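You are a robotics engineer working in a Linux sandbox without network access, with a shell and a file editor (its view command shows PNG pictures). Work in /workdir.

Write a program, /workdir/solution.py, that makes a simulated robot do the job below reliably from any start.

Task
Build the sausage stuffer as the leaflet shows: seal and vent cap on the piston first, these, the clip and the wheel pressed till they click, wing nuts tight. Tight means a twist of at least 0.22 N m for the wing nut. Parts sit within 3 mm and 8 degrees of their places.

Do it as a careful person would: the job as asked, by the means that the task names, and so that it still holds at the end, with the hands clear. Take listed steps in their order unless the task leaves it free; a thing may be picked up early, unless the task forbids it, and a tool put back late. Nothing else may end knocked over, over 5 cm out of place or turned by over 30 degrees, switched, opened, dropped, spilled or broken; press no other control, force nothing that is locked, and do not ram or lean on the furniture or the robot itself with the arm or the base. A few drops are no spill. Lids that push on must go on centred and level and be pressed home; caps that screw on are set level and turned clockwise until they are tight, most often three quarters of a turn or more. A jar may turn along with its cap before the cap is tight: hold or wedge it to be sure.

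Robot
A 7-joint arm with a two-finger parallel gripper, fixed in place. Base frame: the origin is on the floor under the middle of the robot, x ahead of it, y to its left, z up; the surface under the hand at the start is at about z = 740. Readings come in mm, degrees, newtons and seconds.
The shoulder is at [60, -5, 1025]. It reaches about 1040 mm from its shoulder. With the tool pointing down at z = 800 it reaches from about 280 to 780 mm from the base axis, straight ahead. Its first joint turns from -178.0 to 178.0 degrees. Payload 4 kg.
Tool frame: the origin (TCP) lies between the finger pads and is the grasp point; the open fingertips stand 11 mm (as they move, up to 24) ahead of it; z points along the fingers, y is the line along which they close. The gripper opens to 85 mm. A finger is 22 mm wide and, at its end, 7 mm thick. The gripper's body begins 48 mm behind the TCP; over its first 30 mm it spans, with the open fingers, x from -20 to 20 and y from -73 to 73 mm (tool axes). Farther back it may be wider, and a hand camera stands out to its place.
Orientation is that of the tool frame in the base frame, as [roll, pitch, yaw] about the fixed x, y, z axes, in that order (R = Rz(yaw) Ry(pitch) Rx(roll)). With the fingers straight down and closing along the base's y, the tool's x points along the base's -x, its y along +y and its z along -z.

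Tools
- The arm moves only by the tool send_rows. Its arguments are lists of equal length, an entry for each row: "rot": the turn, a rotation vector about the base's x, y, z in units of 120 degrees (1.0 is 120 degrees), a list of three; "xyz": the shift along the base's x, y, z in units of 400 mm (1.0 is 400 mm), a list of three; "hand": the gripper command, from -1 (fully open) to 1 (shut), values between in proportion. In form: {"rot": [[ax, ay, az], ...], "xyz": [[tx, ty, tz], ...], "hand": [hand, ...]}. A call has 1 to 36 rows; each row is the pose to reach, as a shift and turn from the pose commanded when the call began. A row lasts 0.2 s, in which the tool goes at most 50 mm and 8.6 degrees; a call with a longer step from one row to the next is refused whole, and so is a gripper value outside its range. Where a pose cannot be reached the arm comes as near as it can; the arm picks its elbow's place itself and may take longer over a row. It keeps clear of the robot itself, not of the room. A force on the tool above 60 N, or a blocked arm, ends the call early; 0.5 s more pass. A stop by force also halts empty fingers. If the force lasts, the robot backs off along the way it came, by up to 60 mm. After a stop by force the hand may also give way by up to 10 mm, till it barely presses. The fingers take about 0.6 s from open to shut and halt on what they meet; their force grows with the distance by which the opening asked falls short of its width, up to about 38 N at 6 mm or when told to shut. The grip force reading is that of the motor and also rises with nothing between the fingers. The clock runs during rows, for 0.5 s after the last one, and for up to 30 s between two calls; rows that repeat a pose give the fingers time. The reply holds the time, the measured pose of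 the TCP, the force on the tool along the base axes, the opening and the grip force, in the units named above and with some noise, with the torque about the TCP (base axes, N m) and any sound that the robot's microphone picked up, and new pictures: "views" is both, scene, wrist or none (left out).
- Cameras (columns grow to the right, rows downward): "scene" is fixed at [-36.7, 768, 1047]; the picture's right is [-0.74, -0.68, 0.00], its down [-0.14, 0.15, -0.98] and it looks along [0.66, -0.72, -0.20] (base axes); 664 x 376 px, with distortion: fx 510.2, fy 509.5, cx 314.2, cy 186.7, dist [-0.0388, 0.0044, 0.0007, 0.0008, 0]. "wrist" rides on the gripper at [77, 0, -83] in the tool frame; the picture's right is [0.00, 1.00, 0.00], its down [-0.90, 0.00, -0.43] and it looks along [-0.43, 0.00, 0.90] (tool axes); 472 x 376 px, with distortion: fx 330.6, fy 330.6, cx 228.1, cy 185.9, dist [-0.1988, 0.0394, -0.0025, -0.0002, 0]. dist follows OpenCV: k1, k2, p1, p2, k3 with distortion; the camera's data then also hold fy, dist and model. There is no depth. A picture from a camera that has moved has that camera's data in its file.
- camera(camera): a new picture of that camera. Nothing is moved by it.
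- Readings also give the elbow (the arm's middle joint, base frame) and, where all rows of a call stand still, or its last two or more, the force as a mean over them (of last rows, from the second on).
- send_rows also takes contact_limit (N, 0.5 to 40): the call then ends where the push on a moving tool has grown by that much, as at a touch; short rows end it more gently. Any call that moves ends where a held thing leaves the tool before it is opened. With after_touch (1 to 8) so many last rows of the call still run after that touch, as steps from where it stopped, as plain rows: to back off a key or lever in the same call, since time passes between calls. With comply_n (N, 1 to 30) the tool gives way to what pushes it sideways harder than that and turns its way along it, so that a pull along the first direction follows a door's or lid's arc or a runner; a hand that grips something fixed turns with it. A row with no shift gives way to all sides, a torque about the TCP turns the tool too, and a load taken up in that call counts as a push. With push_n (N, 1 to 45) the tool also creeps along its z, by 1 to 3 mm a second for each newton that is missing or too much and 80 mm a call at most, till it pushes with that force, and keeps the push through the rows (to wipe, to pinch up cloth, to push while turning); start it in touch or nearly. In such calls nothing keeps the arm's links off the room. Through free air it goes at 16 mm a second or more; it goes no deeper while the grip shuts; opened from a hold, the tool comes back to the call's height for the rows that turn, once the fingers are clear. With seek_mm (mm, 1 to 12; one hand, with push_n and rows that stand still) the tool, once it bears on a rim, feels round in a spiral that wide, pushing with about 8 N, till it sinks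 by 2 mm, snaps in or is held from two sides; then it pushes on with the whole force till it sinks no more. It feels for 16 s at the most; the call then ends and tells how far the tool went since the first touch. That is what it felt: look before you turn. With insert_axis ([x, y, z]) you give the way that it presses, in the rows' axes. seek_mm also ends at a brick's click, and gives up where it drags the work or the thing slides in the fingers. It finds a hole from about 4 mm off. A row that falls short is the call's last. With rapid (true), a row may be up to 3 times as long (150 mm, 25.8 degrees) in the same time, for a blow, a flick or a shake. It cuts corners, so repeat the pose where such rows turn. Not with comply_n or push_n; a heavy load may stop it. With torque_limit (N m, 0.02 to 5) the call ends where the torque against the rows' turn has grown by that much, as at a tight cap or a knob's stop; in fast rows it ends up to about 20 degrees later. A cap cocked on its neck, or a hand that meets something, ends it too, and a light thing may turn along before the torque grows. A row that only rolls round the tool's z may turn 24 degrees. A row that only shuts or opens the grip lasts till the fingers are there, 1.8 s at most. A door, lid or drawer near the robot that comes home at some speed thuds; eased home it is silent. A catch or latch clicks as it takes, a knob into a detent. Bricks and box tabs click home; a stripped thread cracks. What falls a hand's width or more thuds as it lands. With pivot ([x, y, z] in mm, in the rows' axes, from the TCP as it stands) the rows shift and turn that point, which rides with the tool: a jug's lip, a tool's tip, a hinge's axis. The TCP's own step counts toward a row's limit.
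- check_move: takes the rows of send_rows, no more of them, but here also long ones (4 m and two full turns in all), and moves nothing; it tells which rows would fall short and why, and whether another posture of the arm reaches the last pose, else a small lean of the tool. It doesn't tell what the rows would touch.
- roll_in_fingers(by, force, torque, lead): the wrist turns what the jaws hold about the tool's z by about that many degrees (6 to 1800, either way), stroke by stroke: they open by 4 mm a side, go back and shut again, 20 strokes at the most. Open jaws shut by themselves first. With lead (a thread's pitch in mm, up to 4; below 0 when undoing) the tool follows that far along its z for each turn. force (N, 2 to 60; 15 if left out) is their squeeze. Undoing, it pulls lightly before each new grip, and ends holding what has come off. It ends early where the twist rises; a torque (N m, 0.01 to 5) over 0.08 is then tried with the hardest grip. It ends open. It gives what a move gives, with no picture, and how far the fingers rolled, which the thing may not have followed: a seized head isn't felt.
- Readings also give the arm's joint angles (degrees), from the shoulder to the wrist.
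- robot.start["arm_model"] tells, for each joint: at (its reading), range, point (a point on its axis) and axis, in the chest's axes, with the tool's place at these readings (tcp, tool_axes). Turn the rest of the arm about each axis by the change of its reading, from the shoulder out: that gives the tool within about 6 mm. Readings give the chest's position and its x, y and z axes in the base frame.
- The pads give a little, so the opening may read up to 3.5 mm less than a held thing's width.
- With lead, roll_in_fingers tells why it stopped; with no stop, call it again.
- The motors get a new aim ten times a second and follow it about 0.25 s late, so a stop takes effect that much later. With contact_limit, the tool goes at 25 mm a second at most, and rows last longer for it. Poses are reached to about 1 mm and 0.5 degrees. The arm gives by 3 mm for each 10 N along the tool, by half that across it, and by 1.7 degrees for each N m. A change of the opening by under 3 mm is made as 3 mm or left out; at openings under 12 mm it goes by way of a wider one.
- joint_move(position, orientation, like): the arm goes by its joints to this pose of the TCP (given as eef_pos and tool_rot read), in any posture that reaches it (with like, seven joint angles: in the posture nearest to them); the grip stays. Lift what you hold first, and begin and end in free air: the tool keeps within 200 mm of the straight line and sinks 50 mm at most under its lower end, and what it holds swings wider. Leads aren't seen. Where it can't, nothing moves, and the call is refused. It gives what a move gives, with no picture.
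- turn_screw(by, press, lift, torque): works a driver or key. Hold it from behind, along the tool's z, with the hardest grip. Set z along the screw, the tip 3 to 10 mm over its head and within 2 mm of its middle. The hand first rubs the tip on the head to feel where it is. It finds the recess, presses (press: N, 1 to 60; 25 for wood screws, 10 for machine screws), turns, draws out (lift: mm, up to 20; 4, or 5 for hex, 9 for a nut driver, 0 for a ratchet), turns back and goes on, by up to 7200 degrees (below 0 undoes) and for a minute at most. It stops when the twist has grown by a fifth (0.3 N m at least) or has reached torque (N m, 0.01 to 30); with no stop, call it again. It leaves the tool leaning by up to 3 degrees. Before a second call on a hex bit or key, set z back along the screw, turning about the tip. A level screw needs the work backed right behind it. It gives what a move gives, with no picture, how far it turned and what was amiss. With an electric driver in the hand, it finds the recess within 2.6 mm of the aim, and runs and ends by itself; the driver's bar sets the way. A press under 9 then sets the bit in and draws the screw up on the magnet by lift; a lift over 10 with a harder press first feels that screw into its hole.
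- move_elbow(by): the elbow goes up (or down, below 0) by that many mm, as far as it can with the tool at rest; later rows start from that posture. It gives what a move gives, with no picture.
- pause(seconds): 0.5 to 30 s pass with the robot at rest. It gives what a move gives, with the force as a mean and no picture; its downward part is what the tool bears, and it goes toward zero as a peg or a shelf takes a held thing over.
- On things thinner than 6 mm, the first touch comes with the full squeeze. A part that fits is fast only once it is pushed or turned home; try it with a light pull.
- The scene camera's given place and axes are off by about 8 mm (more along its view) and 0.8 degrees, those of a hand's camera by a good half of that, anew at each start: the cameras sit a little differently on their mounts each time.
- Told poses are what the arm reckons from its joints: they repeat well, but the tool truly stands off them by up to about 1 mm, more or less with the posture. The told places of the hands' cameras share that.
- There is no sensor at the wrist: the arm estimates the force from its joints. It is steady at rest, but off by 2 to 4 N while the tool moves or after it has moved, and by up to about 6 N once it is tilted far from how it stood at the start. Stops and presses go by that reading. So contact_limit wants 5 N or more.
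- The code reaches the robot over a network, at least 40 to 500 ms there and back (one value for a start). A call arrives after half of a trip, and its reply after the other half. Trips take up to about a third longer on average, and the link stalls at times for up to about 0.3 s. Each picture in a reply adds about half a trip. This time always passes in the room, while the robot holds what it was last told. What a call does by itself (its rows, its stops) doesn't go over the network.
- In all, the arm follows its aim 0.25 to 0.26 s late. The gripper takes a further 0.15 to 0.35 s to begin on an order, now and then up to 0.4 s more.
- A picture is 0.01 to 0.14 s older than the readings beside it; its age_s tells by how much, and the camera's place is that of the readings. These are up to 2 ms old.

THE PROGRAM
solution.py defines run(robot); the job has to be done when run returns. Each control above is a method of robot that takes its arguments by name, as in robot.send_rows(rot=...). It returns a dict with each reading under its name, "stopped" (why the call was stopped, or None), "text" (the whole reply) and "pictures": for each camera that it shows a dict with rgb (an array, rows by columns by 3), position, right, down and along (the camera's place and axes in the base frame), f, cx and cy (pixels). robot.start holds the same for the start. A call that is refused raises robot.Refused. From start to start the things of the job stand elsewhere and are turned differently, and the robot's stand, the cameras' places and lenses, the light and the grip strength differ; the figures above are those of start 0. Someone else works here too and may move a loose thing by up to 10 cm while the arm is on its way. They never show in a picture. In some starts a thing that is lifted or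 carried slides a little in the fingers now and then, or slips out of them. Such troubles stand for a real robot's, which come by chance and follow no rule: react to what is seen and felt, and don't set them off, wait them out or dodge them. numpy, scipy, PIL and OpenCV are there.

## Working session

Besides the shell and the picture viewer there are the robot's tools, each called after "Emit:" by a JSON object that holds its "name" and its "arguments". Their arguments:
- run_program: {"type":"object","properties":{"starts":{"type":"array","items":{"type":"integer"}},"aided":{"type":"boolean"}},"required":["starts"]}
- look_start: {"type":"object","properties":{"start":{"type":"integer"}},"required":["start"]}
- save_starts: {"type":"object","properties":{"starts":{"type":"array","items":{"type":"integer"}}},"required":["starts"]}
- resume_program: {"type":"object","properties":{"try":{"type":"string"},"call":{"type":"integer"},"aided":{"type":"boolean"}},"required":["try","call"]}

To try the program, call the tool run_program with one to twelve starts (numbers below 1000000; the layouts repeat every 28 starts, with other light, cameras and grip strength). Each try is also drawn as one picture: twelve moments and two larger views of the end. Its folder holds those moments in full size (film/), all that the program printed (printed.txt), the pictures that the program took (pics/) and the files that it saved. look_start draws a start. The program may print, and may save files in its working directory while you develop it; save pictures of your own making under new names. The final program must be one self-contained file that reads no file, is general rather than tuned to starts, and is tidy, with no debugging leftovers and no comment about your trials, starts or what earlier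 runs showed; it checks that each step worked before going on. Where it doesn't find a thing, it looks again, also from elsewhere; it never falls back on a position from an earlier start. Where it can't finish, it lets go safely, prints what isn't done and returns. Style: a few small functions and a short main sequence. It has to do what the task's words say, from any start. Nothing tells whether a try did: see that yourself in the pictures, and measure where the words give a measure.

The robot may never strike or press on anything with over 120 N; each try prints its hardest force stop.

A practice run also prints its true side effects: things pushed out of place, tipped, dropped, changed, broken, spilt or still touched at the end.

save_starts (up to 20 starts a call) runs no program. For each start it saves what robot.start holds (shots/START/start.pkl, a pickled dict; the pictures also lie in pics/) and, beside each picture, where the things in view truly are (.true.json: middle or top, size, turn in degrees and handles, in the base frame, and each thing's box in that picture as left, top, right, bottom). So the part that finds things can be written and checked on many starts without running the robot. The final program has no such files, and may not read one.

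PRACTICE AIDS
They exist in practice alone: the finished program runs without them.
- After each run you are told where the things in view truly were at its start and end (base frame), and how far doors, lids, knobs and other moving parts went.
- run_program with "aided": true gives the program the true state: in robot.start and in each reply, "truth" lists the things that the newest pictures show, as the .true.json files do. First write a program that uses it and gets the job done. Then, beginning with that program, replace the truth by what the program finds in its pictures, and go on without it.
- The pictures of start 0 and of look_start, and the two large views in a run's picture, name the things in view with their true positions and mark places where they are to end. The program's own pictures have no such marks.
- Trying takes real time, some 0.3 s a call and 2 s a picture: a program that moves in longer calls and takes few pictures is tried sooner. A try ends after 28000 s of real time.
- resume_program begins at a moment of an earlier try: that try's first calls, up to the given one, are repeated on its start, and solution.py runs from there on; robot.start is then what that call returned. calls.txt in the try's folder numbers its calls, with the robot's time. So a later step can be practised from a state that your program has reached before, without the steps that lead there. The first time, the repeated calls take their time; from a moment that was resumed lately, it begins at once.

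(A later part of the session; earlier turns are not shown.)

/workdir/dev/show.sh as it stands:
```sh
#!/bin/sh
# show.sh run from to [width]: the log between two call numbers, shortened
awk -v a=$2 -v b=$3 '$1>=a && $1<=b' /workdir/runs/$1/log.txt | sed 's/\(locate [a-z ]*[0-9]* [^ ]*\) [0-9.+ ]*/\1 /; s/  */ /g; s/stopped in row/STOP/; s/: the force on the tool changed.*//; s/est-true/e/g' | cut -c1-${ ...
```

Emit:
{"name": "run_program", "arguments": {"starts": [18,22,25,19,21,0,1,2,3,4,6,7], "aided": true}}

```text
start 18: the program ran to its end; ended at 1888 s after 965 calls; force stops 0; side effects: none; picture: runs/039_start18/film.png
truly, at the start (base frame, mm): stuffer stand middle [535.0, 335.0, 824.0], turned -89.0 degrees; stuffer barrel middle [582.0, 550.0, 797.0], turned 58.0 degrees; stuffing nozzle middle [380.0, 411.0, 751.0], turned -80.0 degrees; stuffer piston middle [576.0, 176.0, 822.0], turned -149.0 degrees; stuffer crosshead middle [404.0, 175.0, 751.0], turned -147.0 degrees; nozzle clip middle [327.0, 235.0, 748.0], turned 19.0 degrees; piston seal middle [437.0, 563.0, 745.0], turned -135.0 degrees; vent cap middle [358.0, 326.0, 746.0], turned 94.0 degrees; wing nut middle [504.0, -1.0, 750.0], turned -14.0 degrees; wing nut middle [390.0, 274.0, 750.0], turned -50.0 degrees; hand wheel middle [463.0, 55.0, 752.0], turned 52.0 degrees; yellow sprouting tier middle [395.0, -98.0, 761.0], turned 61.0 degrees; orange sprouting tier middle [571.0, -123.0, 761.0], turned 11.0 degrees
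truly, at the end (base frame, mm): stuffer stand middle [535.0, 335.0, 824.0], turned -89.0 degrees; stuffer barrel middle [539.0, 335.0, 811.0], turned -90.0 degrees; stuffing nozzle middle [457.0, 335.0, 771.0], turned -89.0 degrees; stuffer piston middle [545.0, 335.0, 841.0], turned -90.0 degrees; stuffer crosshead middle [545.0, 335.0, 893.0], turned -89.0 degrees; nozzle clip middle [489.0, 335.0, 788.0], turned 90.0 degrees; piston seal middle [545.0, 335.0, 773.0], turned -138.0 degrees; vent cap middle [545.0, 316.0, 787.0], turned -68.0 degrees; wing nut middle [543.0, 397.0, 906.0], turned -77.0 degrees; wing nut middle [545.0, 273.0, 906.0], turned 98.0 degrees; hand wheel middle [545.0, 335.0, 924.0], turned 25.0 degrees; leaflet middle [783.0, 339.0, 873.0], turned -89.0 degrees
Trying to fit the barrel: it does not go in.
Trying to fit the wing nut: it slipped out of the fingers.
The sausage stuffer is built.

start 22: the program ran to its end; ended at 2238 s after 1101 calls; force stops 0; side effects: none; picture: runs/039_start22/film.png
truly, at the start (base frame, mm): stuffer stand middle [590.0, 256.0, 824.0], turned -88.0 degrees; stuffer barrel middle [649.0, 497.0, 797.0], turned 78.0 degrees; stuffing nozzle middle [469.0, 364.0, 751.0], turned -81.0 degrees; stuffer piston middle [647.0, 105.0, 822.0], turned -149.0 degrees; stuffer crosshead middle [572.0, 12.0, 751.0], turned 126.0 degrees; nozzle clip middle [500.0, 450.0, 748.0], turned -48.0 degrees; piston seal middle [416.0, 516.0, 745.0], turned -3.0 degrees; vent cap middle [500.0, 102.0, 746.0], turned 38.0 degrees; wing nut middle [371.0, 193.0, 750.0], turned -144.0 degrees; wing nut middle [464.0, 131.0, 750.0], turned 8.0 degrees; hand wheel middle [391.0, -23.0, 752.0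], turned -20.0 degrees; yellow sprouting tier middle [466.0, -169.0, 761.0], turned 61.0 degrees; orange sprouting tier middle [641.0, -194.0, 761.0], turned 11.0 degrees; siphon cap middle [488.0, -308.0, 751.0], turned -89.0 degrees; wooden lid knob middle [418.0, -324.0, 754.0], turned -89.0 degrees
truly, at the end (base frame, mm): stuffer stand middle [590.0, 256.0, 824.0], turned -88.0 degrees; stuffer barrel middle [590.0, 258.0, 817.0], turned -26.0 degrees; stuffing nozzle middle [469.0, 364.0, 751.0], turned -81.0 degrees; stuffer piston middle [646.0, 102.0, 822.0], turned -150.0 degrees; stuffer crosshead middle [572.0, 12.0, 751.0], turned 126.0 degrees; nozzle clip middle [500.0, 450.0, 748.0], turned -48.0 degrees; piston seal middle [646.0, 102.0, 754.0], turned -5.0 degrees; wing nut middle [371.0, 193.0, 750.0], turned -144.0 degrees; wing nut middle [464.0, 131.0, 750.0], turned 8.0 degrees; hand wheel middle [391.0, -23.0, 752.0], turned -20.0 degrees; orange sprouting tier middle [641.0, -194.0, 761.0], turned 11.0 degrees; leaflet middle [863.0, -362.0, 873.0], turned -89.0 degrees; sprouter catch bowl middle [614.0, -366.0, 765.0], turned -89.0 degrees; yellow sprouting tier middle [466.0, -169.0, 761.0], turned 61.0 degrees; siphon cap middle [489.0, -368.0, 751.0], turned -89.0 degrees; wooden lid knob middle [418.0, -324.0, 754.0], turned -89.0 degrees
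Trying to fit the vent cap: the vent cap has shifted in the fingers.
Trying to fit the vent cap: the vent cap has shifted in the fingers.
Trying to fit the vent cap: the vent cap has shifted in the fingers.
Trying to fit the vent cap: the vent cap has shifted in the fingers.
Trying to fit the barrel: it slipped out of the fingers.
Trying to fit the barrel: it is not on its seat.
Trying to fit the barrel: the barrel is nowhere to be seen.
Trying to fit the barrel: the barrel is nowhere to be seen.
Trying to fit the barrel: the barrel is nowhere to be seen.
Trying to fit the barrel: the barrel is nowhere to be seen.
Trying to fit the barrel: the barrel is nowhere to be seen.
Trying to fit the barrel: the barrel is nowhere to be seen.
Not done: fit the barrel, fit the nozzle, fit the clip, fit the piston, fit the crosshead, fit the wing nut, fit the wing nut, fit the wheel.

start 25: the program ran to its end; ended at 1504 s after 818 calls; force stops 0; side effects: none; picture: runs/039_start25/film.png
truly, at the start (base frame, mm): stuffer stand middle [712.0, 229.0, 824.0], turned -89.0 degrees; stuffer barrel middle [778.0, 442.0, 797.0], turned -58.0 degrees; stuffing nozzle middle [569.0, 324.0, 751.0], turned -97.0 degrees; stuffer piston middle [518.0, 187.0, 822.0], turned -28.0 degrees; stuffer crosshead middle [579.0, 55.0, 751.0], turned 46.0 degrees; nozzle clip middle [496.0, 491.0, 748.0], turned 93.0 degrees; piston seal middle [620.0, 460.0, 745.0], turned 74.0 degrees; vent cap middle [499.0, 362.0, 746.0], turned 167.0 degrees; wing nut middle [671.0, 377.0, 750.0], turned -116.0 degrees; wing nut middle [459.0, 33.0, 750.0], turned 51.0 degrees; hand wheel middle [772.0, -58.0, 752.0], turned 46.0 degrees
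truly, at the end (base frame, mm): stuffer stand middle [645.0, 205.0, 824.0], turned -88.0 degrees; stuffer barrel middle [649.0, 206.0, 811.0], turned -88.0 degrees; stuffing nozzle middle [586.0, 263.0, 763.0], turned -17.0 degrees; stuffer piston middle [594.0, -67.0, 822.0], turned 152.0 degrees; stuffer crosshead middle [598.0, 460.0, 751.0], turned 45.0 degrees; nozzle clip middle [496.0, 491.0, 748.0], turned 93.0 degrees; piston seal middle [594.0, -67.0, 754.0], turned -170.0 degrees; vent cap middle [576.0, -58.0, 768.0], turned 147.0 degrees; wing nut middle [671.0, 377.0, 750.0], turned -116.0 degrees; wing nut middle [459.0, 33.0, 750.0], turned 51.0 degrees; hand wheel middle [772.0, -58.0, 752.0], turned 46.0 degrees; orange sprouting tier middle [747.0, -229.0, 761.0], turned 11.0 degrees; yellow sprouting tier middle [572.0, -205.0, 761.0], turned 61.0 degrees; siphon cap middle [594.0, -343.0, 751.0], turned -89.0 degrees; sprouter catch bowl middle [720.0, -401.0, 765.0], turned -89.0 degrees; wooden lid knob middle [524.0, -359.0, 754.0], turned -89.0 degrees
Trying to fit the vent cap: the vent cap has shifted in the fingers.
Trying to fit the nozzle: it slipped out of the fingers.
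Trying to fit the nozzle: the nozzle is nowhere to be seen.
Trying to fit the nozzle: the nozzle is nowhere to be seen.
Trying to fit the nozzle: the nozzle is nowhere to be seen.
Trying to fit the nozzle: the nozzle cannot be gripped.
Trying to fit the nozzle: the nozzle is nowhere to be seen.
Trying to fit the nozzle: the nozzle is nowhere to be seen.
Trying to fit the nozzle: the nozzle is nowhere to be seen.
Not done: fit the nozzle, fit the clip, fit the piston, fit the crosshead, fit the wing nut, fit the wing nut, fit the wheel.

start 19: the program ran to its end; ended at 4165 s after 1770 calls; force stops 0; side effects: none; picture: runs/039_start19/film.png
truly, at the start (base frame, mm): stuffer stand middle [612.0, 243.0, 824.0], turned -80.0 degrees; stuffer barrel middle [644.0, 521.0, 797.0], turned 70.0 degrees; stuffing nozzle middle [425.0, 356.0, 751.0], turned -121.0 degrees; stuffer piston middle [582.0, 32.0, 822.0], turned -58.0 degrees; stuffer crosshead middle [407.0, 85.0, 751.0], turned 110.0 degrees; nozzle clip middle [413.0, 516.0, 748.0], turned -163.0 degrees; piston seal middle [519.0, 418.0, 745.0], turned 92.0 degrees; vent cap middle [545.0, 106.0, 746.0], turned -85.0 degrees; wing nut middle [376.0, 463.0, 750.0], turned -37.0 degrees; wing nut middle [411.0, 190.0, 750.0], turned -71.0 degrees; hand wheel middle [396.0, -51.0, 752.0], turned -16.0 degrees; yellow sprouting tier middle [466.0, -169.0, 761.0], turned 61.0 degrees
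truly, at the end (base frame, mm): stuffer stand middle [613.0, 243.0, 824.0], turned -80.0 degrees; stuffer barrel middle [617.0, 244.0, 811.0], turned -80.0 degrees; stuffing nozzle middle [536.0, 228.0, 771.0], turned -80.0 degrees; stuffer piston middle [622.0, 245.0, 841.0], turned -84.0 degrees; stuffer crosshead middle [622.0, 245.0, 893.0], turned -80.0 degrees; nozzle clip middle [567.0, 235.0, 788.0], turned 100.0 degrees; piston seal middle [622.0, 245.0, 773.0], turned 7.0 degrees; vent cap middle [624.0, 225.0, 787.0], turned -170.0 degrees; wing nut middle [610.0, 306.0, 906.0], turned -89.0 degrees; wing nut middle [633.0, 184.0, 906.0], turned -84.0 degrees; hand wheel middle [622.0, 245.0, 924.0], turned -177.0 degrees; leaflet middle [853.0, 268.0, 873.0], turned -89.0 degrees
Trying to fit the vent cap: it does not go in.
Trying to fit the vent cap: it is not on its seat.
Trying to fit the vent cap: it is not on its seat.
Trying to fit the vent cap: it has not clicked.
Trying to fit the vent cap: the fingers missed the vent cap.
The sausage stuffer is built.

start 21: the program ran to its end; ended at 1791 s after 902 calls; force stops 0; side effects: none; picture: runs/039_start21/film.png
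truly, at the start (base frame, mm): stuffer stand middle [617.0, 307.0, 824.0], turned -81.0 degrees; stuffer barrel middle [639.0, 579.0, 797.0], turned 147.0 degrees; stuffing nozzle middle [422.0, 441.0, 751.0], turned -100.0 degrees; stuffer piston middle [688.0, 62.0, 822.0], turned -162.0 degrees; stuffer crosshead middle [530.0, 170.0, 751.0], turned -33.0 degrees; nozzle clip middle [385.0, 324.0, 748.0], turned -57.0 degrees; piston seal middle [525.0, 494.0, 745.0], turned -54.0 degrees; vent cap middle [512.0, 102.0, 746.0], turned 70.0 degrees; wing nut middle [448.0, 276.0, 750.0], turned -8.0 degrees; wing nut middle [465.0, 84.0, 750.0], turned -33.0 degrees; hand wheel middle [381.0, 36.0, 752.0], turned 162.0 degrees
truly, at the end (base frame, mm): stuffer stand middle [604.0, 302.0, 824.0], turned -80.0 degrees; stuffer barrel middle [608.0, 303.0, 811.0], turned -79.0 degrees; stuffing nozzle middle [527.0, 289.0, 771.0], turned 47.0 degrees; stuffer piston middle [613.0, 304.0, 841.0], turned -79.0 degrees; stuffer crosshead middle [614.0, 304.0, 893.0], turned 100.0 degrees; nozzle clip middle [559.0, 294.0, 788.0], turned -80.0 degrees; piston seal middle [613.0, 304.0, 773.0], turned -28.0 degrees; vent cap middle [617.0, 285.0, 787.0], turned -117.0 degrees; wing nut middle [624.0, 242.0, 906.0], turned 94.0 degrees; wing nut middle [603.0, 365.0, 906.0], turned 6.0 degrees; hand wheel middle [613.0, 304.0, 924.0], turned -148.0 degrees; leaflet middle [853.0, 339.0, 873.0], turned -89.0 degrees
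Trying to fit the nozzle: it slipped out of the fingers.
Trying to fit the wheel: the wheel is not where it was.
The sausage stuffer is built.

start 0: the program ran to its end; ended at 1367 s after 734 calls; force stops 0; side effects: none; picture: runs/039_start0/film.png
truly, at the start (base frame, mm): stuffer stand middle [606.0, 194.0, 824.0], turned -89.0 degrees; stuffer barrel middle [619.0, 444.0, 797.0], turned 85.0 degrees; stuffing nozzle middle [432.0, 255.0, 751.0], turned -78.0 degrees; stuffer piston middle [647.0, 24.0, 822.0], turned -140.0 degrees; stuffer crosshead middle [460.0, -1.0, 751.0], turned -132.0 degrees; nozzle clip middle [374.0, 342.0, 748.0], turned 55.0 degrees; piston seal middle [530.0, 352.0, 745.0], turned -66.0 degrees; vent cap middle [535.0, -75.0, 746.0], turned -151.0 degrees; wing nut middle [432.0, 155.0, 750.0], turned 88.0 degrees; wing nut middle [376.0, 202.0, 750.0], turned -103.0 degrees; hand wheel middle [567.0, -19.0, 752.0], turned 125.0 degrees; yellow sprouting tier middle [466.0, -240.0, 761.0], turned 61.0 degrees; orange sprouting tier middle [641.0, -264.0, 761.0], turned 11.0 degrees; siphon cap middle [488.0, -378.0, 751.0], turned -89.0 degrees; wooden lid knob middle [418.0, -394.0, 754.0], turned -89.0 degrees
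truly, at the end (base frame, mm): stuffer stand middle [605.0, 194.0, 824.0], turned -89.0 degrees; stuffer barrel middle [609.0, 195.0, 811.0], turned -89.0 degrees; stuffing nozzle middle [527.0, 192.0, 771.0], turned -89.0 degrees; stuffer piston middle [614.0, 195.0, 841.0], turned -89.0 degrees; stuffer crosshead middle [614.0, 194.0, 893.0], turned -89.0 degrees; nozzle clip middle [559.0, 193.0, 788.0], turned 91.0 degrees; piston seal middle [614.0, 195.0, 773.0], turned 6.0 degrees; vent cap middle [615.0, 175.0, 787.0], turned -74.0 degrees; wing nut middle [615.0, 132.0, 906.0], turned -99.0 degrees; wing nut middle [614.0, 256.0, 906.0], turned -82.0 degrees; hand wheel middle [614.0, 195.0, 924.0], turned 138.0 degrees; leaflet middle [853.0, 197.0, 873.0], turned -89.0 degrees
The sausage stuffer is built.

start 1: the program ran to its end; ended at 1649 s after 774 calls; force stops 0; side effects: none; picture: runs/039_start1/film.png
truly, at the start (base frame, mm): stuffer stand middle [688.0, 218.0, 824.0], turned -69.0 degrees; stuffer barrel middle [750.0, 424.0, 797.0], turned 149.0 degrees; stuffing nozzle middle [506.0, 274.0, 751.0], turned -87.0 degrees; stuffer piston middle [718.0, 34.0, 822.0], turned -149.0 degrees; stuffer crosshead middle [532.0, 83.0, 751.0], turned -153.0 degrees; nozzle clip middle [464.0, 339.0, 748.0], turned -99.0 degrees; piston seal middle [587.0, 456.0, 745.0], turned 134.0 degrees; vent cap middle [780.0, -46.0, 746.0], turned 12.0 degrees; wing nut middle [478.0, 147.0, 750.0], turned -74.0 degrees; wing nut middle [436.0, -52.0, 750.0], turned -23.0 degrees; hand wheel middle [604.0, -2.0, 752.0], turned 9.0 degrees
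truly, at the end (base frame, mm): stuffer stand middle [650.0, 206.0, 824.0], turned -69.0 degrees; stuffer barrel middle [653.0, 208.0, 811.0], turned -70.0 degrees; stuffing nozzle middle [577.0, 177.0, 771.0], turned -69.0 degrees; stuffer piston middle [657.0, 210.0, 841.0], turned -68.0 degrees; stuffer crosshead middle [658.0, 210.0, 893.0], turned -69.0 degrees; nozzle clip middle [606.0, 189.0, 788.0], turned -69.0 degrees; piston seal middle [657.0, 210.0, 773.0], turned -174.0 degrees; vent cap middle [664.0, 192.0, 787.0], turned -56.0 degrees; wing nut middle [681.0, 152.0, 906.0], turned -174.0 degrees; wing nut middle [635.0, 267.0, 906.0], turned 16.0 degrees; hand wheel middle [657.0, 210.0, 924.0], turned -11.0 degrees; leaflet middle [924.0, 197.0, 873.0], turned -89.0 degrees
Trying to fit the nozzle: the nozzle has shifted in the fingers.
The sausage stuffer is built.

start 2: the program ran to its end; ended at 524 s after 289 calls; force stops 0; side effects: none; picture: runs/039_start2/film.png
truly, at the start (base frame, mm): stuffer stand middle [570.0, 229.0, 824.0], turned -89.0 degrees; stuffer barrel middle [622.0, 481.0, 797.0], turned -168.0 degrees; stuffing nozzle middle [434.0, 298.0, 751.0], turned -60.0 degrees; stuffer piston middle [665.0, -61.0, 822.0], turned -70.0 degrees; stuffer crosshead middle [477.0, 75.0, 751.0], turned 160.0 degrees; nozzle clip middle [345.0, 500.0, 748.0], turned 170.0 degrees; piston seal middle [463.0, 414.0, 745.0], turned 154.0 degrees; vent cap middle [352.0, 52.0, 746.0], turned 95.0 degrees; wing nut middle [395.0, -58.0, 750.0], turned 76.0 degrees; wing nut middle [341.0, 221.0, 750.0], turned -134.0 degrees; hand wheel middle [550.0, -95.0, 752.0], turned 28.0 degrees; yellow sprouting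 tier middle [431.0, -205.0, 761.0], turned 61.0 degrees; orange sprouting tier middle [606.0, -229.0, 761.0], turned 11.0 degrees; siphon cap middle [453.0, -343.0, 751.0], turned -89.0 degrees; wooden lid knob middle [383.0, -359.0, 754.0], turned -89.0 degrees; sprouter catch bowl middle [579.0, -401.0, 765.0], turned -89.0 degrees
truly, at the end (base frame, mm): stuffer stand middle [570.0, 229.0, 824.0], turned -89.0 degrees; stuffer barrel middle [622.0, 481.0, 797.0], turned -168.0 degrees; stuffing nozzle middle [434.0, 298.0, 751.0], turned -60.0 degrees; stuffer piston middle [795.0, -50.0, 761.0], turned -89.0 degrees; stuffer crosshead middle [477.0, 75.0, 751.0], turned 160.0 degrees; nozzle clip middle [345.0, 500.0, 748.0], turned 170.0 degrees; piston seal middle [728.0, -55.0, 775.0], turned 89.0 degrees; vent cap middle [352.0, 52.0, 746.0], turned 95.0 degrees; wing nut middle [395.0, -58.0, 750.0], turned 76.0 degrees; wing nut middle [341.0, 221.0, 750.0], turned -134.0 degrees; hand wheel middle [550.0, -95.0, 752.0], turned 28.0 degrees; orange sprouting tier middle [606.0, -229.0, 761.0], turned 11.0 degrees; leaflet middle [818.0, 232.0, 873.0], turned -89.0 degrees; leaflet middle [827.0, -397.0, 873.0], turned -89.0 degrees; yellow sprouting tier middle [431.0, -205.0, 761.0], turned 61.0 degrees; sprouter catch bowl middle [579.0, -401.0, 765.0], turned -89.0 degrees
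Trying to fit the vent cap: it slipped out of the fingers.
Trying to fit the vent cap: the piston cannot be gripped.
Trying to fit the vent cap: the piston cannot be gripped.
Trying to fit the vent cap: the piston cannot be gripped.
Trying to fit the vent cap: the piston cannot be gripped.
Trying to fit the vent cap: the piston cannot be gripped.
Trying to fit the vent cap: the piston cannot be gripped.
Trying to fit the vent cap: the piston cannot be gripped.
Not done: fit the vent cap, bring the stand within reach, fit the barrel, fit the nozzle, fit the clip, fit the piston, fit the crosshead, fit the wing nut, fit the wing nut, fit the wheel.

start 3: the program ran to its end; ended at 1418 s after 785 calls; force stops 0; side effects: none; picture: runs/039_start3/film.png
truly, at the start (base frame, mm): stuffer stand middle [606.0, 264.0, 824.0], turned -89.0 degrees; stuffer barrel middle [588.0, 437.0, 797.0], turned -29.0 degrees; stuffing nozzle middle [459.0, 368.0, 751.0], turned -95.0 degrees; stuffer piston middle [658.0, 76.0, 822.0], turned -151.0 degrees; stuffer crosshead middle [503.0, 89.0, 751.0], turned 54.0 degrees; nozzle clip middle [673.0, 508.0, 748.0], turned -167.0 degrees; piston seal middle [411.0, 469.0, 745.0], turned -8.0 degrees; vent cap middle [386.0, -56.0, 746.0], turned 164.0 degrees; wing nut middle [378.0, 223.0, 750.0], turned -104.0 degrees; wing nut middle [412.0, 167.0, 750.0], turned 107.0 degrees; hand wheel middle [531.0, -10.0, 752.0], turned 39.0 degrees; yellow sprouting tier middle [466.0, -169.0, 761.0], turned 61.0 degrees; orange sprouting tier middle [641.0, -193.0, 761.0], turned 11.0 degrees; siphon cap middle [488.0, -307.0, 751.0], turned -89.0 degrees
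truly, at the end (base frame, mm): stuffer stand middle [605.0, 264.0, 824.0], turned -89.0 degrees; stuffer barrel middle [609.0, 264.0, 811.0], turned -88.0 degrees; stuffing nozzle middle [527.0, 263.0, 771.0], turned -89.0 degrees; stuffer piston middle [614.0, 264.0, 841.0], turned -82.0 degrees; stuffer crosshead middle [614.0, 264.0, 893.0], turned 91.0 degrees; nozzle clip middle [559.0, 264.0, 788.0], turned -89.0 degrees; piston seal middle [614.0, 264.0, 773.0], turned 14.0 degrees; vent cap middle [617.0, 244.0, 787.0], turned -79.0 degrees; wing nut middle [614.0, 327.0, 906.0], turned -105.0 degrees; wing nut middle [615.0, 203.0, 906.0], turned 99.0 degrees; hand wheel middle [614.0, 264.0, 924.0], turned 113.0 degrees; leaflet middle [853.0, 268.0, 873.0], turned -89.0 degrees
The sausage stuffer is built.

start 4: the program ran to its end; ended at 1526 s after 817 calls; force stops 0; side effects: none; picture: runs/039_start4/film.png
truly, at the start (base frame, mm): stuffer stand middle [537.0, 257.0, 824.0], turned -85.0 degrees; stuffer barrel middle [559.0, 513.0, 797.0], turned -140.0 degrees; stuffing nozzle middle [395.0, 337.0, 751.0], turned -88.0 degrees; stuffer piston middle [469.0, 30.0, 822.0], turned 25.0 degrees; stuffer crosshead middle [371.0, 69.0, 751.0], turned -119.0 degrees; nozzle clip middle [363.0, 397.0, 748.0], turned 48.0 degrees; piston seal middle [481.0, 440.0, 745.0], turned 13.0 degrees; vent cap middle [630.0, 77.0, 746.0], turned -150.0 degrees; wing nut middle [312.0, 507.0, 750.0], turned 105.0 degrees; wing nut middle [303.0, 237.0, 750.0], turned 54.0 degrees; hand wheel middle [320.0, -68.0, 752.0], turned 98.0 degrees; yellow sprouting tier middle [395.0, -169.0, 761.0], turned 61.0 degrees; orange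 sprouting tier middle [571.0, -194.0, 761.0], turned 11.0 degrees; siphon cap middle [417.0, -308.0, 751.0], turned -89.0 degrees; wooden lid knob middle [348.0, -324.0, 754.0], turned -89.0 degrees; siphon cap middle [418.0, -368.0, 751.0], turned -89.0 degrees
truly, at the end (base frame, mm): stuffer stand middle [538.0, 257.0, 824.0], turned -85.0 degrees; stuffer barrel middle [541.0, 256.0, 811.0], turned -85.0 degrees; stuffing nozzle middle [460.0, 249.0, 771.0], turned -85.0 degrees; stuffer piston middle [546.0, 256.0, 841.0], turned -85.0 degrees; stuffer crosshead middle [547.0, 257.0, 893.0], turned 95.0 degrees; nozzle clip middle [491.0, 252.0, 788.0], turned -85.0 degrees; piston seal middle [546.0, 256.0, 773.0], turned -167.0 degrees; vent cap middle [548.0, 237.0, 787.0], turned -71.0 degrees; wing nut middle [541.0, 319.0, 906.0], turned 102.0 degrees; wing nut middle [552.0, 196.0, 906.0], turned -83.0 degrees; hand wheel middle [546.0, 257.0, 924.0], turned 178.0 degrees; leaflet middle [783.0, 268.0, 873.0], turned -89.0 degrees
The sausage stuffer is built.

start 6: the program ran to its end; ended at 1562 s after 820 calls; force stops 0; side effects: none; picture: runs/039_start6/film.png
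truly, at the start (base frame, mm): stuffer stand middle [598.0, 317.0, 824.0], turned -117.0 degrees; stuffer barrel middle [643.0, 524.0, 797.0], turned -48.0 degrees; stuffing nozzle middle [445.0, 473.0, 751.0], turned -71.0 degrees; stuffer piston middle [654.0, 154.0, 822.0], turned -134.0 degrees; stuffer crosshead middle [536.0, 122.0, 751.0], turned -77.0 degrees; nozzle clip middle [420.0, 588.0, 748.0], turned -108.0 degrees; piston seal middle [561.0, 614.0, 745.0], turned -19.0 degrees; vent cap middle [419.0, 216.0, 746.0], turned -156.0 degrees; wing nut middle [484.0, 547.0, 750.0], turned 9.0 degrees; wing nut middle [583.0, 14.0, 750.0], turned -166.0 degrees; hand wheel middle [403.0, 292.0, 752.0], turned -169.0 degrees
truly, at the end (base frame, mm): stuffer stand middle [580.0, 310.0, 824.0], turned -114.0 degrees; stuffer barrel middle [584.0, 308.0, 811.0], turned -114.0 degrees; stuffing nozzle middle [509.0, 341.0, 771.0], turned -114.0 degrees; stuffer piston middle [588.0, 305.0, 841.0], turned -115.0 degrees; stuffer crosshead middle [589.0, 305.0, 893.0], turned -114.0 degrees; nozzle clip middle [538.0, 329.0, 788.0], turned -114.0 degrees; piston seal middle [588.0, 306.0, 773.0], turned -16.0 degrees; vent cap middle [580.0, 288.0, 787.0], turned -123.0 degrees; wing nut middle [563.0, 249.0, 906.0], turned -68.0 degrees; wing nut middle [614.0, 363.0, 906.0], turned -71.0 degrees; hand wheel middle [588.0, 305.0, 924.0], turned 126.0 degrees; leaflet middle [853.0, 339.0, 873.0], turned -89.0 degrees
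The sausage stuffer is built.

start 7: the program ran to its end; ended at 1562 s after 897 calls; force stops 0; side effects: none; picture: runs/039_start7/film.png
truly, at the start (base frame, mm): stuffer stand middle [686.0, 176.0, 824.0], turned -108.0 degrees; stuffer barrel middle [731.0, 443.0, 797.0], turned 159.0 degrees; stuffing nozzle middle [497.0, 232.0, 751.0], turned -69.0 degrees; stuffer piston middle [502.0, 87.0, 822.0], turned 70.0 degrees; stuffer crosshead middle [501.0, -39.0, 751.0], turned -132.0 degrees; nozzle clip middle [526.0, 328.0, 748.0], turned 46.0 degrees; piston seal middle [609.0, 378.0, 745.0], turned -111.0 degrees; vent cap middle [427.0, 149.0, 746.0], turned 17.0 degrees; wing nut middle [512.0, 464.0, 750.0], turned 91.0 degrees; wing nut middle [601.0, -72.0, 750.0], turned -73.0 degrees; hand wheel middle [643.0, -126.0, 752.0], turned -54.0 degrees; yellow sprouting tier middle [537.0, -240.0, 761.0], turned 61.0 degrees; orange sprouting tier middle [712.0, -264.0, 761.0], turned 11.0 degrees
truly, at the end (base frame, mm): stuffer stand middle [654.0, 169.0, 824.0], turned -107.0 degrees; stuffer barrel middle [658.0, 167.0, 811.0], turned -107.0 degrees; stuffing nozzle middle [579.0, 191.0, 771.0], turned -107.0 degrees; stuffer piston middle [662.0, 165.0, 841.0], turned -107.0 degrees; stuffer crosshead middle [663.0, 166.0, 893.0], turned -107.0 degrees; nozzle clip middle [610.0, 182.0, 788.0], turned 73.0 degrees; piston seal middle [662.0, 165.0, 773.0], turned 102.0 degrees; vent cap middle [656.0, 146.0, 787.0], turned -63.0 degrees; wing nut middle [681.0, 226.0, 906.0], turned 95.0 degrees; wing nut middle [645.0, 107.0, 906.0], turned -79.0 degrees; hand wheel middle [662.0, 165.0, 924.0], turned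 -168.0 degrees; leaflet middle [924.0, 197.0, 873.0], turned -89.0 degrees
The sausage stuffer is built.
```

```bash
cd /workdir; grep -n "TROUBLE\|=====" runs/039_start22/log.txt | cut -c1-140 | head -40; echo; grep -n "TROUBLE\|=====" runs/039_start25/log.txt | cut -c1-140; echo; grep -n "TROUBLE\|=====" runs/039_start2/log.txt | cut -c1-140; echo;  grep -n "TROUBLE\|=====" runs/039_start19/log.txt | cut -c1-140
```

```text
1:   0      0 ===== find the parts cpu 0
24:  50    120 ===== fit the seal cpu 34
62: 115    242 ===== fit the vent cap cpu 37
102: 229    473    TROUBLE the vent cap has shifted in the fingers
134: 314    634    TROUBLE the vent cap has shifted in the fingers
165: 396    794    TROUBLE the vent cap has shifted in the fingers
197: 483    957    TROUBLE the vent cap has shifted in the fingers
254: 599   1167 ===== bring the stand within reach cpu 69
256: 599   1167 ===== fit the barrel cpu 69
283: 666   1303    TROUBLE it slipped out of the fingers
344: 782   1561  TROUBLE it is not on its seat
380: 873   1731      TROUBLE the barrel is nowhere to be seen
400: 918   1830      TROUBLE the barrel is nowhere to be seen
420: 966   1937      TROUBLE the barrel is nowhere to be seen
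440:1011   2036      TROUBLE the barrel is nowhere to be seen
460:1056   2136      TROUBLE the barrel is nowhere to be seen
480:1101   2237      TROUBLE the barrel is nowhere to be seen
481:1101   2237 ===== get clear cpu 243

1:   0      0 ===== find the parts cpu 0
26:  49    105 ===== fit the seal cpu 35
66: 121    223 ===== fit the vent cap cpu 38
124: 294    573    TROUBLE the vent cap has shifted in the fingers
180: 400    770 ===== bring the stand within reach cpu 55
203: 472    888 ===== fit the barrel cpu 61
245: 559   1037 ===== fit the nozzle cpu 69
257: 574   1065    TROUBLE it slipped out of the fingers
277: 612   1111      TROUBLE the nozzle is nowhere to be seen
295: 642   1166      TROUBLE the nozzle is nowhere to be seen
313: 672   1222      TROUBLE the nozzle is nowhere to be seen
335: 717   1328      TROUBLE the nozzle cannot be gripped
355: 758   1383      TROUBLE the nozzle is nowhere to be seen
373: 788   1444      TROUBLE the nozzle is nowhere to be seen
391: 818   1503      TROUBLE the nozzle is nowhere to be seen
392: 818   1503 ===== get clear cpu 228

1:   0      0 ===== find the parts cpu 0
24:  48    107 ===== fit the seal cpu 31
65: 114    210 ===== fit the vent cap cpu 34
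86: 160    304      TROUBLE it slipped out of the fingers
107: 210    389    TROUBLE the piston cannot be gripped
116: 225    413    TROUBLE the piston cannot be gripped
124: 237    434    TROUBLE the piston cannot be gripped
132: 249    455    TROUBLE the piston cannot be gripped
141: 264    480    TROUBLE the piston cannot be gripped
149: 276    501    TROUBLE the piston cannot be gripped
157: 288    522    TROUBLE the piston cannot be gripped
158: 288    522 ===== get clear cpu 68

1:   0      0 ===== find the parts cpu 0
26:  50    134 ===== fit the seal cpu 31
66: 128    299 ===== fit the vent cap cpu 35
180: 361    796    TROUBLE it does not go in
226: 468   1051  TROUBLE it is not on its seat
328: 671   1495  TROUBLE it is not on its seat
390: 799   1767   TROUBLE it has not clicked
471:1063   2448       TROUBLE the fingers missed the vent cap
539:1243   2882 ===== bring the stand within reach cpu 156
541:1243   2882 ===== fit the barrel cpu 158
584:1325   3070 ===== fit the nozzle cpu 167
614:1362   3146 ===== fit the clip cpu 168
643:1405   3231 ===== fit the piston cpu 169
677:1457   3352 ===== fit the crosshead cpu 173
706:1490   3434 ===== fit the wing nut cpu 176
794:1609   3751 ===== fit the wing nut cpu 177
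884:1728   4068 ===== fit the wheel cpu 179
916:1769   4162 ===== get clear cpu 181
```

```bash
cd /workdir; dev/show.sh 039_start2 114 226 190; echo; dev/show.sh 039_start22 180 240 190
```

```text
 114 210 ===== fit the vent cap cpu 34
 114 210 mount vent cap 0
 114 210 fit vent cap
 114 210 fetch vent cap
 114 210 right piston
 114 210 find piston
 120 221 locate piston 0.74+0.66 [664.9 -59.2 740.0 | 0.0 0.0 -3.2] e (-0.1 0.8 0.0) yaw -3/-69 tilt 0
 132 241 align piston d (-0.1 -0.1 0.0 0.0 0.0 -1.2) m 0.69 [664.9 -59.3 740.0 | 0.0 0.0 -4.3] e (-0.1 0.7 0.0) yaw -4/-69 tilt 0
 132 241 align piston d (0.0 -0.0 0.0 0.0 0.0 -0.6) m 0.69 [664.9 -59.3 740.0 | 0.0 0.0 -67.9] e (-0.1 0.7 0.0) yaw -68/-69 tilt 0
 132 241 right vent cap
 132 241 find vent cap
 138 256 locate vent cap 0.81+0.72 [351.1 61.3 746.3 | 93.9 -90.0 0.0] e (-0.3 1.3 0.3) yaw 94/95 tilt 88
 147 278 align vent cap d (-0.3 -0.0 0.0 0.0 0.0 2.8) m 0.56 [350.9 61.3 746.3 | 96.6 -90.0 0.0] e (-0.2 1.3 0.3) yaw 97/95 tilt 88
 147 278 hollow 1.26 [350.9 61.3 746.3 | 96.6 -90.0 0.0]
 147 278 hollow 0.48 [352.7 45.4 746.3 | -83.4 -90.0 0.0]
 147 278 shelve piston 
 147 278 pick piston grip(12)
 147 278 take piston grip(12)
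 152 292 align piston d (-0.4 0.2 0.0 0.0 0.0 0.0) m 0.75 [664.5 -59.0 740.0 | 0.0 0.0 -67.9] e (-0.5 1.0 0.0) yaw -68/-69 tilt 0
 159 302 set_down [406.0 412.0 740.0 | 0.0 0.0 -75.0]
 160 304 . [661.6 -59.8 1095.3 | 179.9 -15.1 22.3] F (0.3 -0.2 -1.8) Tz -0.01 gap 2.9 thud STOP 7: the held thing left the tool; th 
 160 304 TROUBLE it slipped out of the fingers
 160 304 recover
 160 304 mount vent cap 1
 160 304 right piston
 160 304 find piston
 165 312 locate piston 0.80+0.20 NOT FOUND
 169 317 locate piston 0.68+0.27 NOT FOUND
 169 317 sweep 2.723
 196 347 locate barrel 0.81+0.71 [623.0 477.3 740.0 | 0.0 0.0 -166.9] 
 196 347 locate piston 0.54+0.29 [715.4 -54.8 776.7 | 180.0 -78.5 4.3] 
 196 347 locate crosshead 0.81+0.82 [477.4 76.5 740.0 | 0.0 0.0 160.3] 
 196 347 locate wheel 0.89+0.65 [550.1 -93.8 740.0 | 0.0 0.0 111.9] 
 196 347 locate nozzle 0.77+0.84 [462.5 316.3 755.7 | 8.0 0.0 -60.2] 
 196 347 locate clip 0.87+0.68 [344.0 501.0 740.0 | 0.0 0.0 169.9] 
 196 347 locate vent cap 0.87+0.72 [351.7 61.8 746.3 | 93.6 -90.0 0.0] 
 196 347 locate wing nut0 0.77+0.74 [395.0 -56.6 740.0 | 0.0 0.0 76.8] 
 196 347 locate wing nut1 0.75+0.71 [340.4 222.2 740.0 | 0.0 0.0 45.7] 
 199 371 locate piston 0.36 NOT FOUND
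 203 375 locate piston 0.47+0.27 [714.9 -55.0 776.7 | 180.0 -78.5 4.1] e (0.1 0.7 -0.6) yaw 4/-89 tilt 102
 210 389 locate piston 0.39 [715.0 -55.3 776.7 | 180.0 -78.5 4.4] 
 210 389 shelve piston
 210 389 TROUBLE the piston cannot be gripped
 210 389 recover
 211 391 mount vent cap 2
 211 391 right piston
 211 391 find piston
 214 395 locate piston 0.34 NOT FOUND
 218 399 locate piston 0.47+0.24 [715.1 -55.0 776.7 | 180.0 -78.5 4.0] e (0.2 0.6 -0.6) yaw 4/-89 tilt 102
 225 413 locate piston 0.44+0.18 [715.1 -55.3 776.7 | 180.0 -78.5 4.3] 
 225 413 shelve piston
 225 413 TROUBLE the piston cannot be gripped
 225 413 recover
 226 415 mount vent cap 3
 226 415 right piston
 226 415 find piston

 186 396 align piston d (-0.3 -0.2 0.0 0.0 0.0 2.7) m 0.70 [645.5 103.3 740.0 | 0.0 0.0 6.8] e (-0.5 -0.7 0.0) yaw 7/-151 tilt 0
 186 396 align piston d (0.0 -0.0 0.0 0.0 0.0 -0.4) m 0.69 [645.5 103.3 740.0 | 0.0 0.0 -149.5] e (-0.5 -0.7 0.0) yaw -150/-151 tilt 0
 186 396 right vent cap
 186 396 find vent cap
 192 410 locate vent cap 0.76+0.64 [565.4 -107.6 746.3 | -90.9 -90.0 0.0] e (-0.5 -0.6 0.3) yaw -91/-179 tilt 89
 200 426 align vent cap d (-0.1 -0.2 0.0 -0.0 0.0 -0.2) m 0.64 [565.3 -107.8 746.3 | -91.0 -90.0 0.0] e (-0.5 -0.8 0.3) yaw -91/-179 tilt 89
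 200 426 hollow 0.70 [565.3 -107.8 746.3 | -91.0 -90.0 0.0]
 200 426 hollow 0.19 [565.6 -91.8 746.3 | 89.0 -90.0 0.0]
 200 426 pick vent cap grip(13)
 200 426 take vent cap grip(13)
 205 436 align vent cap d (-0.1 1.6 0.0 0.0 -0.0 0.4) m 0.56 [565.3 -106.2 746.3 | -90.7 -90.0 0.0] e (-0.6 0.8 0.3) yaw -91/-179 tilt 89
 216 452 insert vent cap [19.4 0.0 20.0 | 0.0 0.0 0.0]
 220 461 REFUSED joint_move it found no way there; nothing moved {'position': [611.4028410729386, 83.22882932707394, 969.2135642850723], 'orientation': [180.0, -48.09929051187029, 30.4749335
 229 473 align vent cap d (-0.9 -0.9 -0.8 -0.8 1.0 -0.1) m 0.42 [628.0 93.3 784.2 | 0.0 -1.1 -149.4] e (0.2 -0.6 1.2) yaw -149/175 tilt 1
 229 473 TROUBLE the vent cap has shifted in the fingers
 229 473 recover
 229 473 set_down [565.3 -106.2 746.3 | -90.7 -90.0 0.0]
 231 476 REFUSED joint_move it found no way there; nothing moved {'position': [640.8764138676747, -61.127501058880476, 977.2998597552463], 'orientation': [150.88041371366856, 0.6616609675609
 239 491 lower 17
 240 494 . [565.3 -86.3 766.3 | -180.0 41.9 89.3] F (-0.8 0.3 2.6) Tz 0.04 gap 12.8 STOP 10
```

View /workdir/runs/039_start2/film.png

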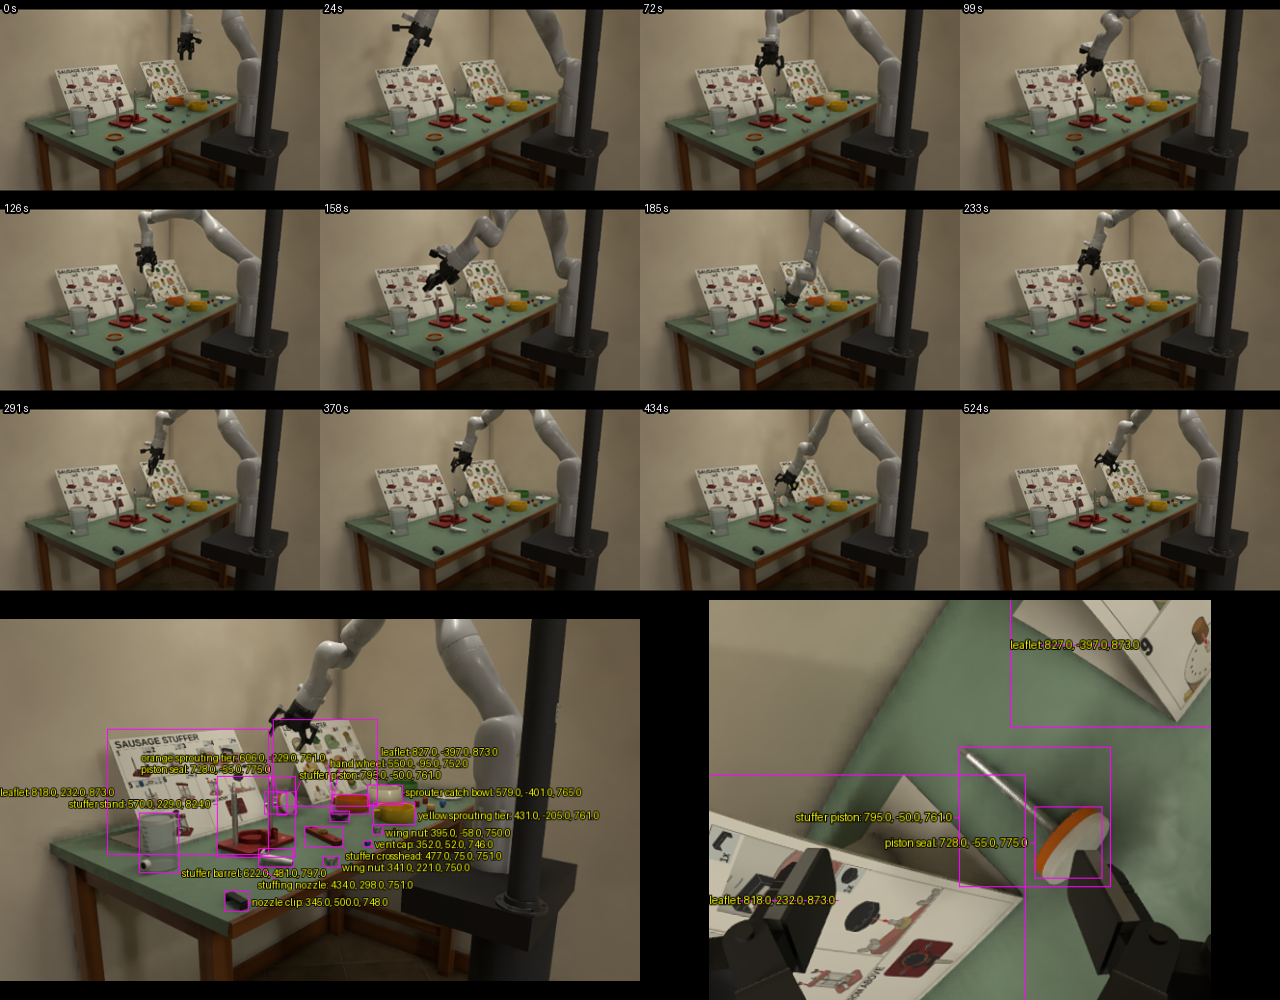

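```bash
cd /workdir; for r in runs/02[79]_* runs/03[2389]_*; do grep -B4 "TROUBLE it slipped" $r/log.txt | grep -v "^--" | awk -v r=${r#runs/} '/ \. \[/{l=$0} /insert|set_down|align|lower|bear/{p=$0} /TROUBLE/{print r, substr(p,1,50), "|", substr(l,1,110)}' | sed 's/  */ /g'; done
```

```text
027_start12 | 
027_start12 219 414 set_down [417.5 12.5 746.3 | -129.4 - | 220 414 . [639.1 118.6 802.8 | -179.5 -47.9 -16.6] F (-2.5 1.3 0.6) Tz -0.05 gap 5.0 stopped in row 1: 
027_start5 145 282 insert seal [0.0 0.0 9.0 | 0.0 0.0 - | 146 283 . [500.9 467.2 896.4 | 179.6 -50.1 45.8] F (2.2 2.0 -0.3) Tz 0.02 gap 0.0 stopped in row 4: th
029_start16 313 624 insert barrel [0.0 0.0 14.0 | 0.0 0. | 314 627 . [644.0 76.5 1046.8 | -179.9 0.1 93.6] F (-0.8 0.5 -0.3) Tz 0.03 gap 67.1 thud stopped in row 
029_start5 212 416 set_down [550.0 -68.0 740.0 | 0.0 | 213 418 . [565.7 49.9 1013.4 | -179.8 -15.2 -29.8] F (1.2 1.6 1.6) Tz -0.22 gap 4.4 stopped in row 4
033_start18 563 951 insert crosshead [0.0 0.0 142.0 | 0. | 564 952 . [405.1 175.2 886.0 | 180.0 -0.1 32.9] F (-1.0 -1.6 -1.7) Tz -0.01 gap 19.6 stopped in row 4:
033_start18 858 1588 insert wheel [0.0 0.0 171.0 | 0.0 0. | 860 1592 . [506.3 120.9 981.0 | 179.9 0.3 74.6] F (-0.5 1.4 0.7) Tz -0.03 gap 48.4 thud the held thing l
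033_start20 417 772 insert nozzle [0.0 -53.3 31.5 | 0.0 | 418 774 . [504.1 272.4 912.2 | 179.8 -25.2 16.6] F (-1.1 1.8 0.0) Tz -0.15 gap 9.2 stopped in row 5: t
033_start21 625 1081 insert piston [0.0 0.0 19.0 | 0.0 0. | 627 1086 . [673.3 138.5 1094.0 | -179.8 -15.2 -2.6] F (0.8 -0.1 1.6) Tz 0.00 gap 3.6 thud the held thing
033_start21 742 1288 insert wing nut0 [62.0 0.0 156.0 | 0 | 743 1289 . [446.6 277.6 886.2 | -179.7 -0.3 -7.3] F (1.0 -1.8 1.3) Tz -0.01 gap 7.9 stopped in row 4: t
033_start22 504 963 insert crosshead [0.0 0.0 142.0 | 0. | 505 965 . [572.3 11.1 869.7 | 179.8 0.3 -54.2] F (-0.5 0.3 -0.5) Tz -0.09 gap 19.2 stopped in row 4: t
033_start22 531 1012 insert crosshead [0.0 0.0 142.0 | 0. | 532 1014 . [568.3 8.6 894.9 | -179.7 -0.3 -56.7] F (1.3 0.5 0.9) Tz -0.10 gap 17.5 stopped in row 4: th
033_start22 666 1342 insert wing nut1 [-62.0 0.0 156.0 | | 667 1344 . [370.5 192.4 877.3 | 179.7 -0.2 35.6] F (0.6 0.3 -0.7) Tz -0.22 gap 8.0 stopped in row 4: th
033_start25 83 167 insert seal [0.0 0.0 9.0 | 0.0 0.0 - | 84 168 . [590.4 475.1 919.6 | 180.0 -49.8 46.1] F (-3.7 0.8 -0.5) Tz -0.39 gap 0.0 stopped in row 5: 
033_start5 441 803 insert crosshead [0.0 0.0 142.0 | 0. | 442 804 . [484.7 106.2 929.2 | -179.9 0.1 30.1] F (2.0 1.5 0.3) Tz 0.03 gap 19.1 stopped in row 5: the
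039_start18 794 1534 insert wing nut1 [-62.0 0.0 156.0 | | 796 1540 . [574.1 177.9 978.8 | 179.8 0.0 58.6] F (0.1 -0.4 1.9) Tz -0.04 gap 7.6 thud the held thing le
039_start2 159 302 set_down [406.0 412.0 740.0 | 0.0 | 160 304 . [661.6 -59.8 1095.3 | 179.9 -15.1 22.3] F (0.3 -0.2 -1.8) Tz -0.01 gap 2.9 thud stopped in 
039_start21 394 726 insert nozzle [0.0 -53.7 31.5 | 0.0 | 396 731 . [499.8 336.5 978.4 | 179.9 -19.2 3.9] F (4.0 -4.4 1.7) Tz 0.20 gap 9.6 thud the held thing le
039_start22 665 1301 insert barrel [0.0 0.0 14.0 | 0.0 0. | 666 1303 . [725.8 -36.0 1047.2 | 179.9 -14.9 18.7] F (-0.4 0.1 -0.9) Tz -0.21 gap 69.2 thud stopped in r
039_start25 572 1061 insert nozzle [0.0 -53.7 31.5 | 0.0 | 574 1065 . [571.7 277.0 980.7 | 179.0 -21.4 -3.7] F (-0.9 -1.6 -0.6) Tz 0.03 gap 10.1 thud the held thin
```

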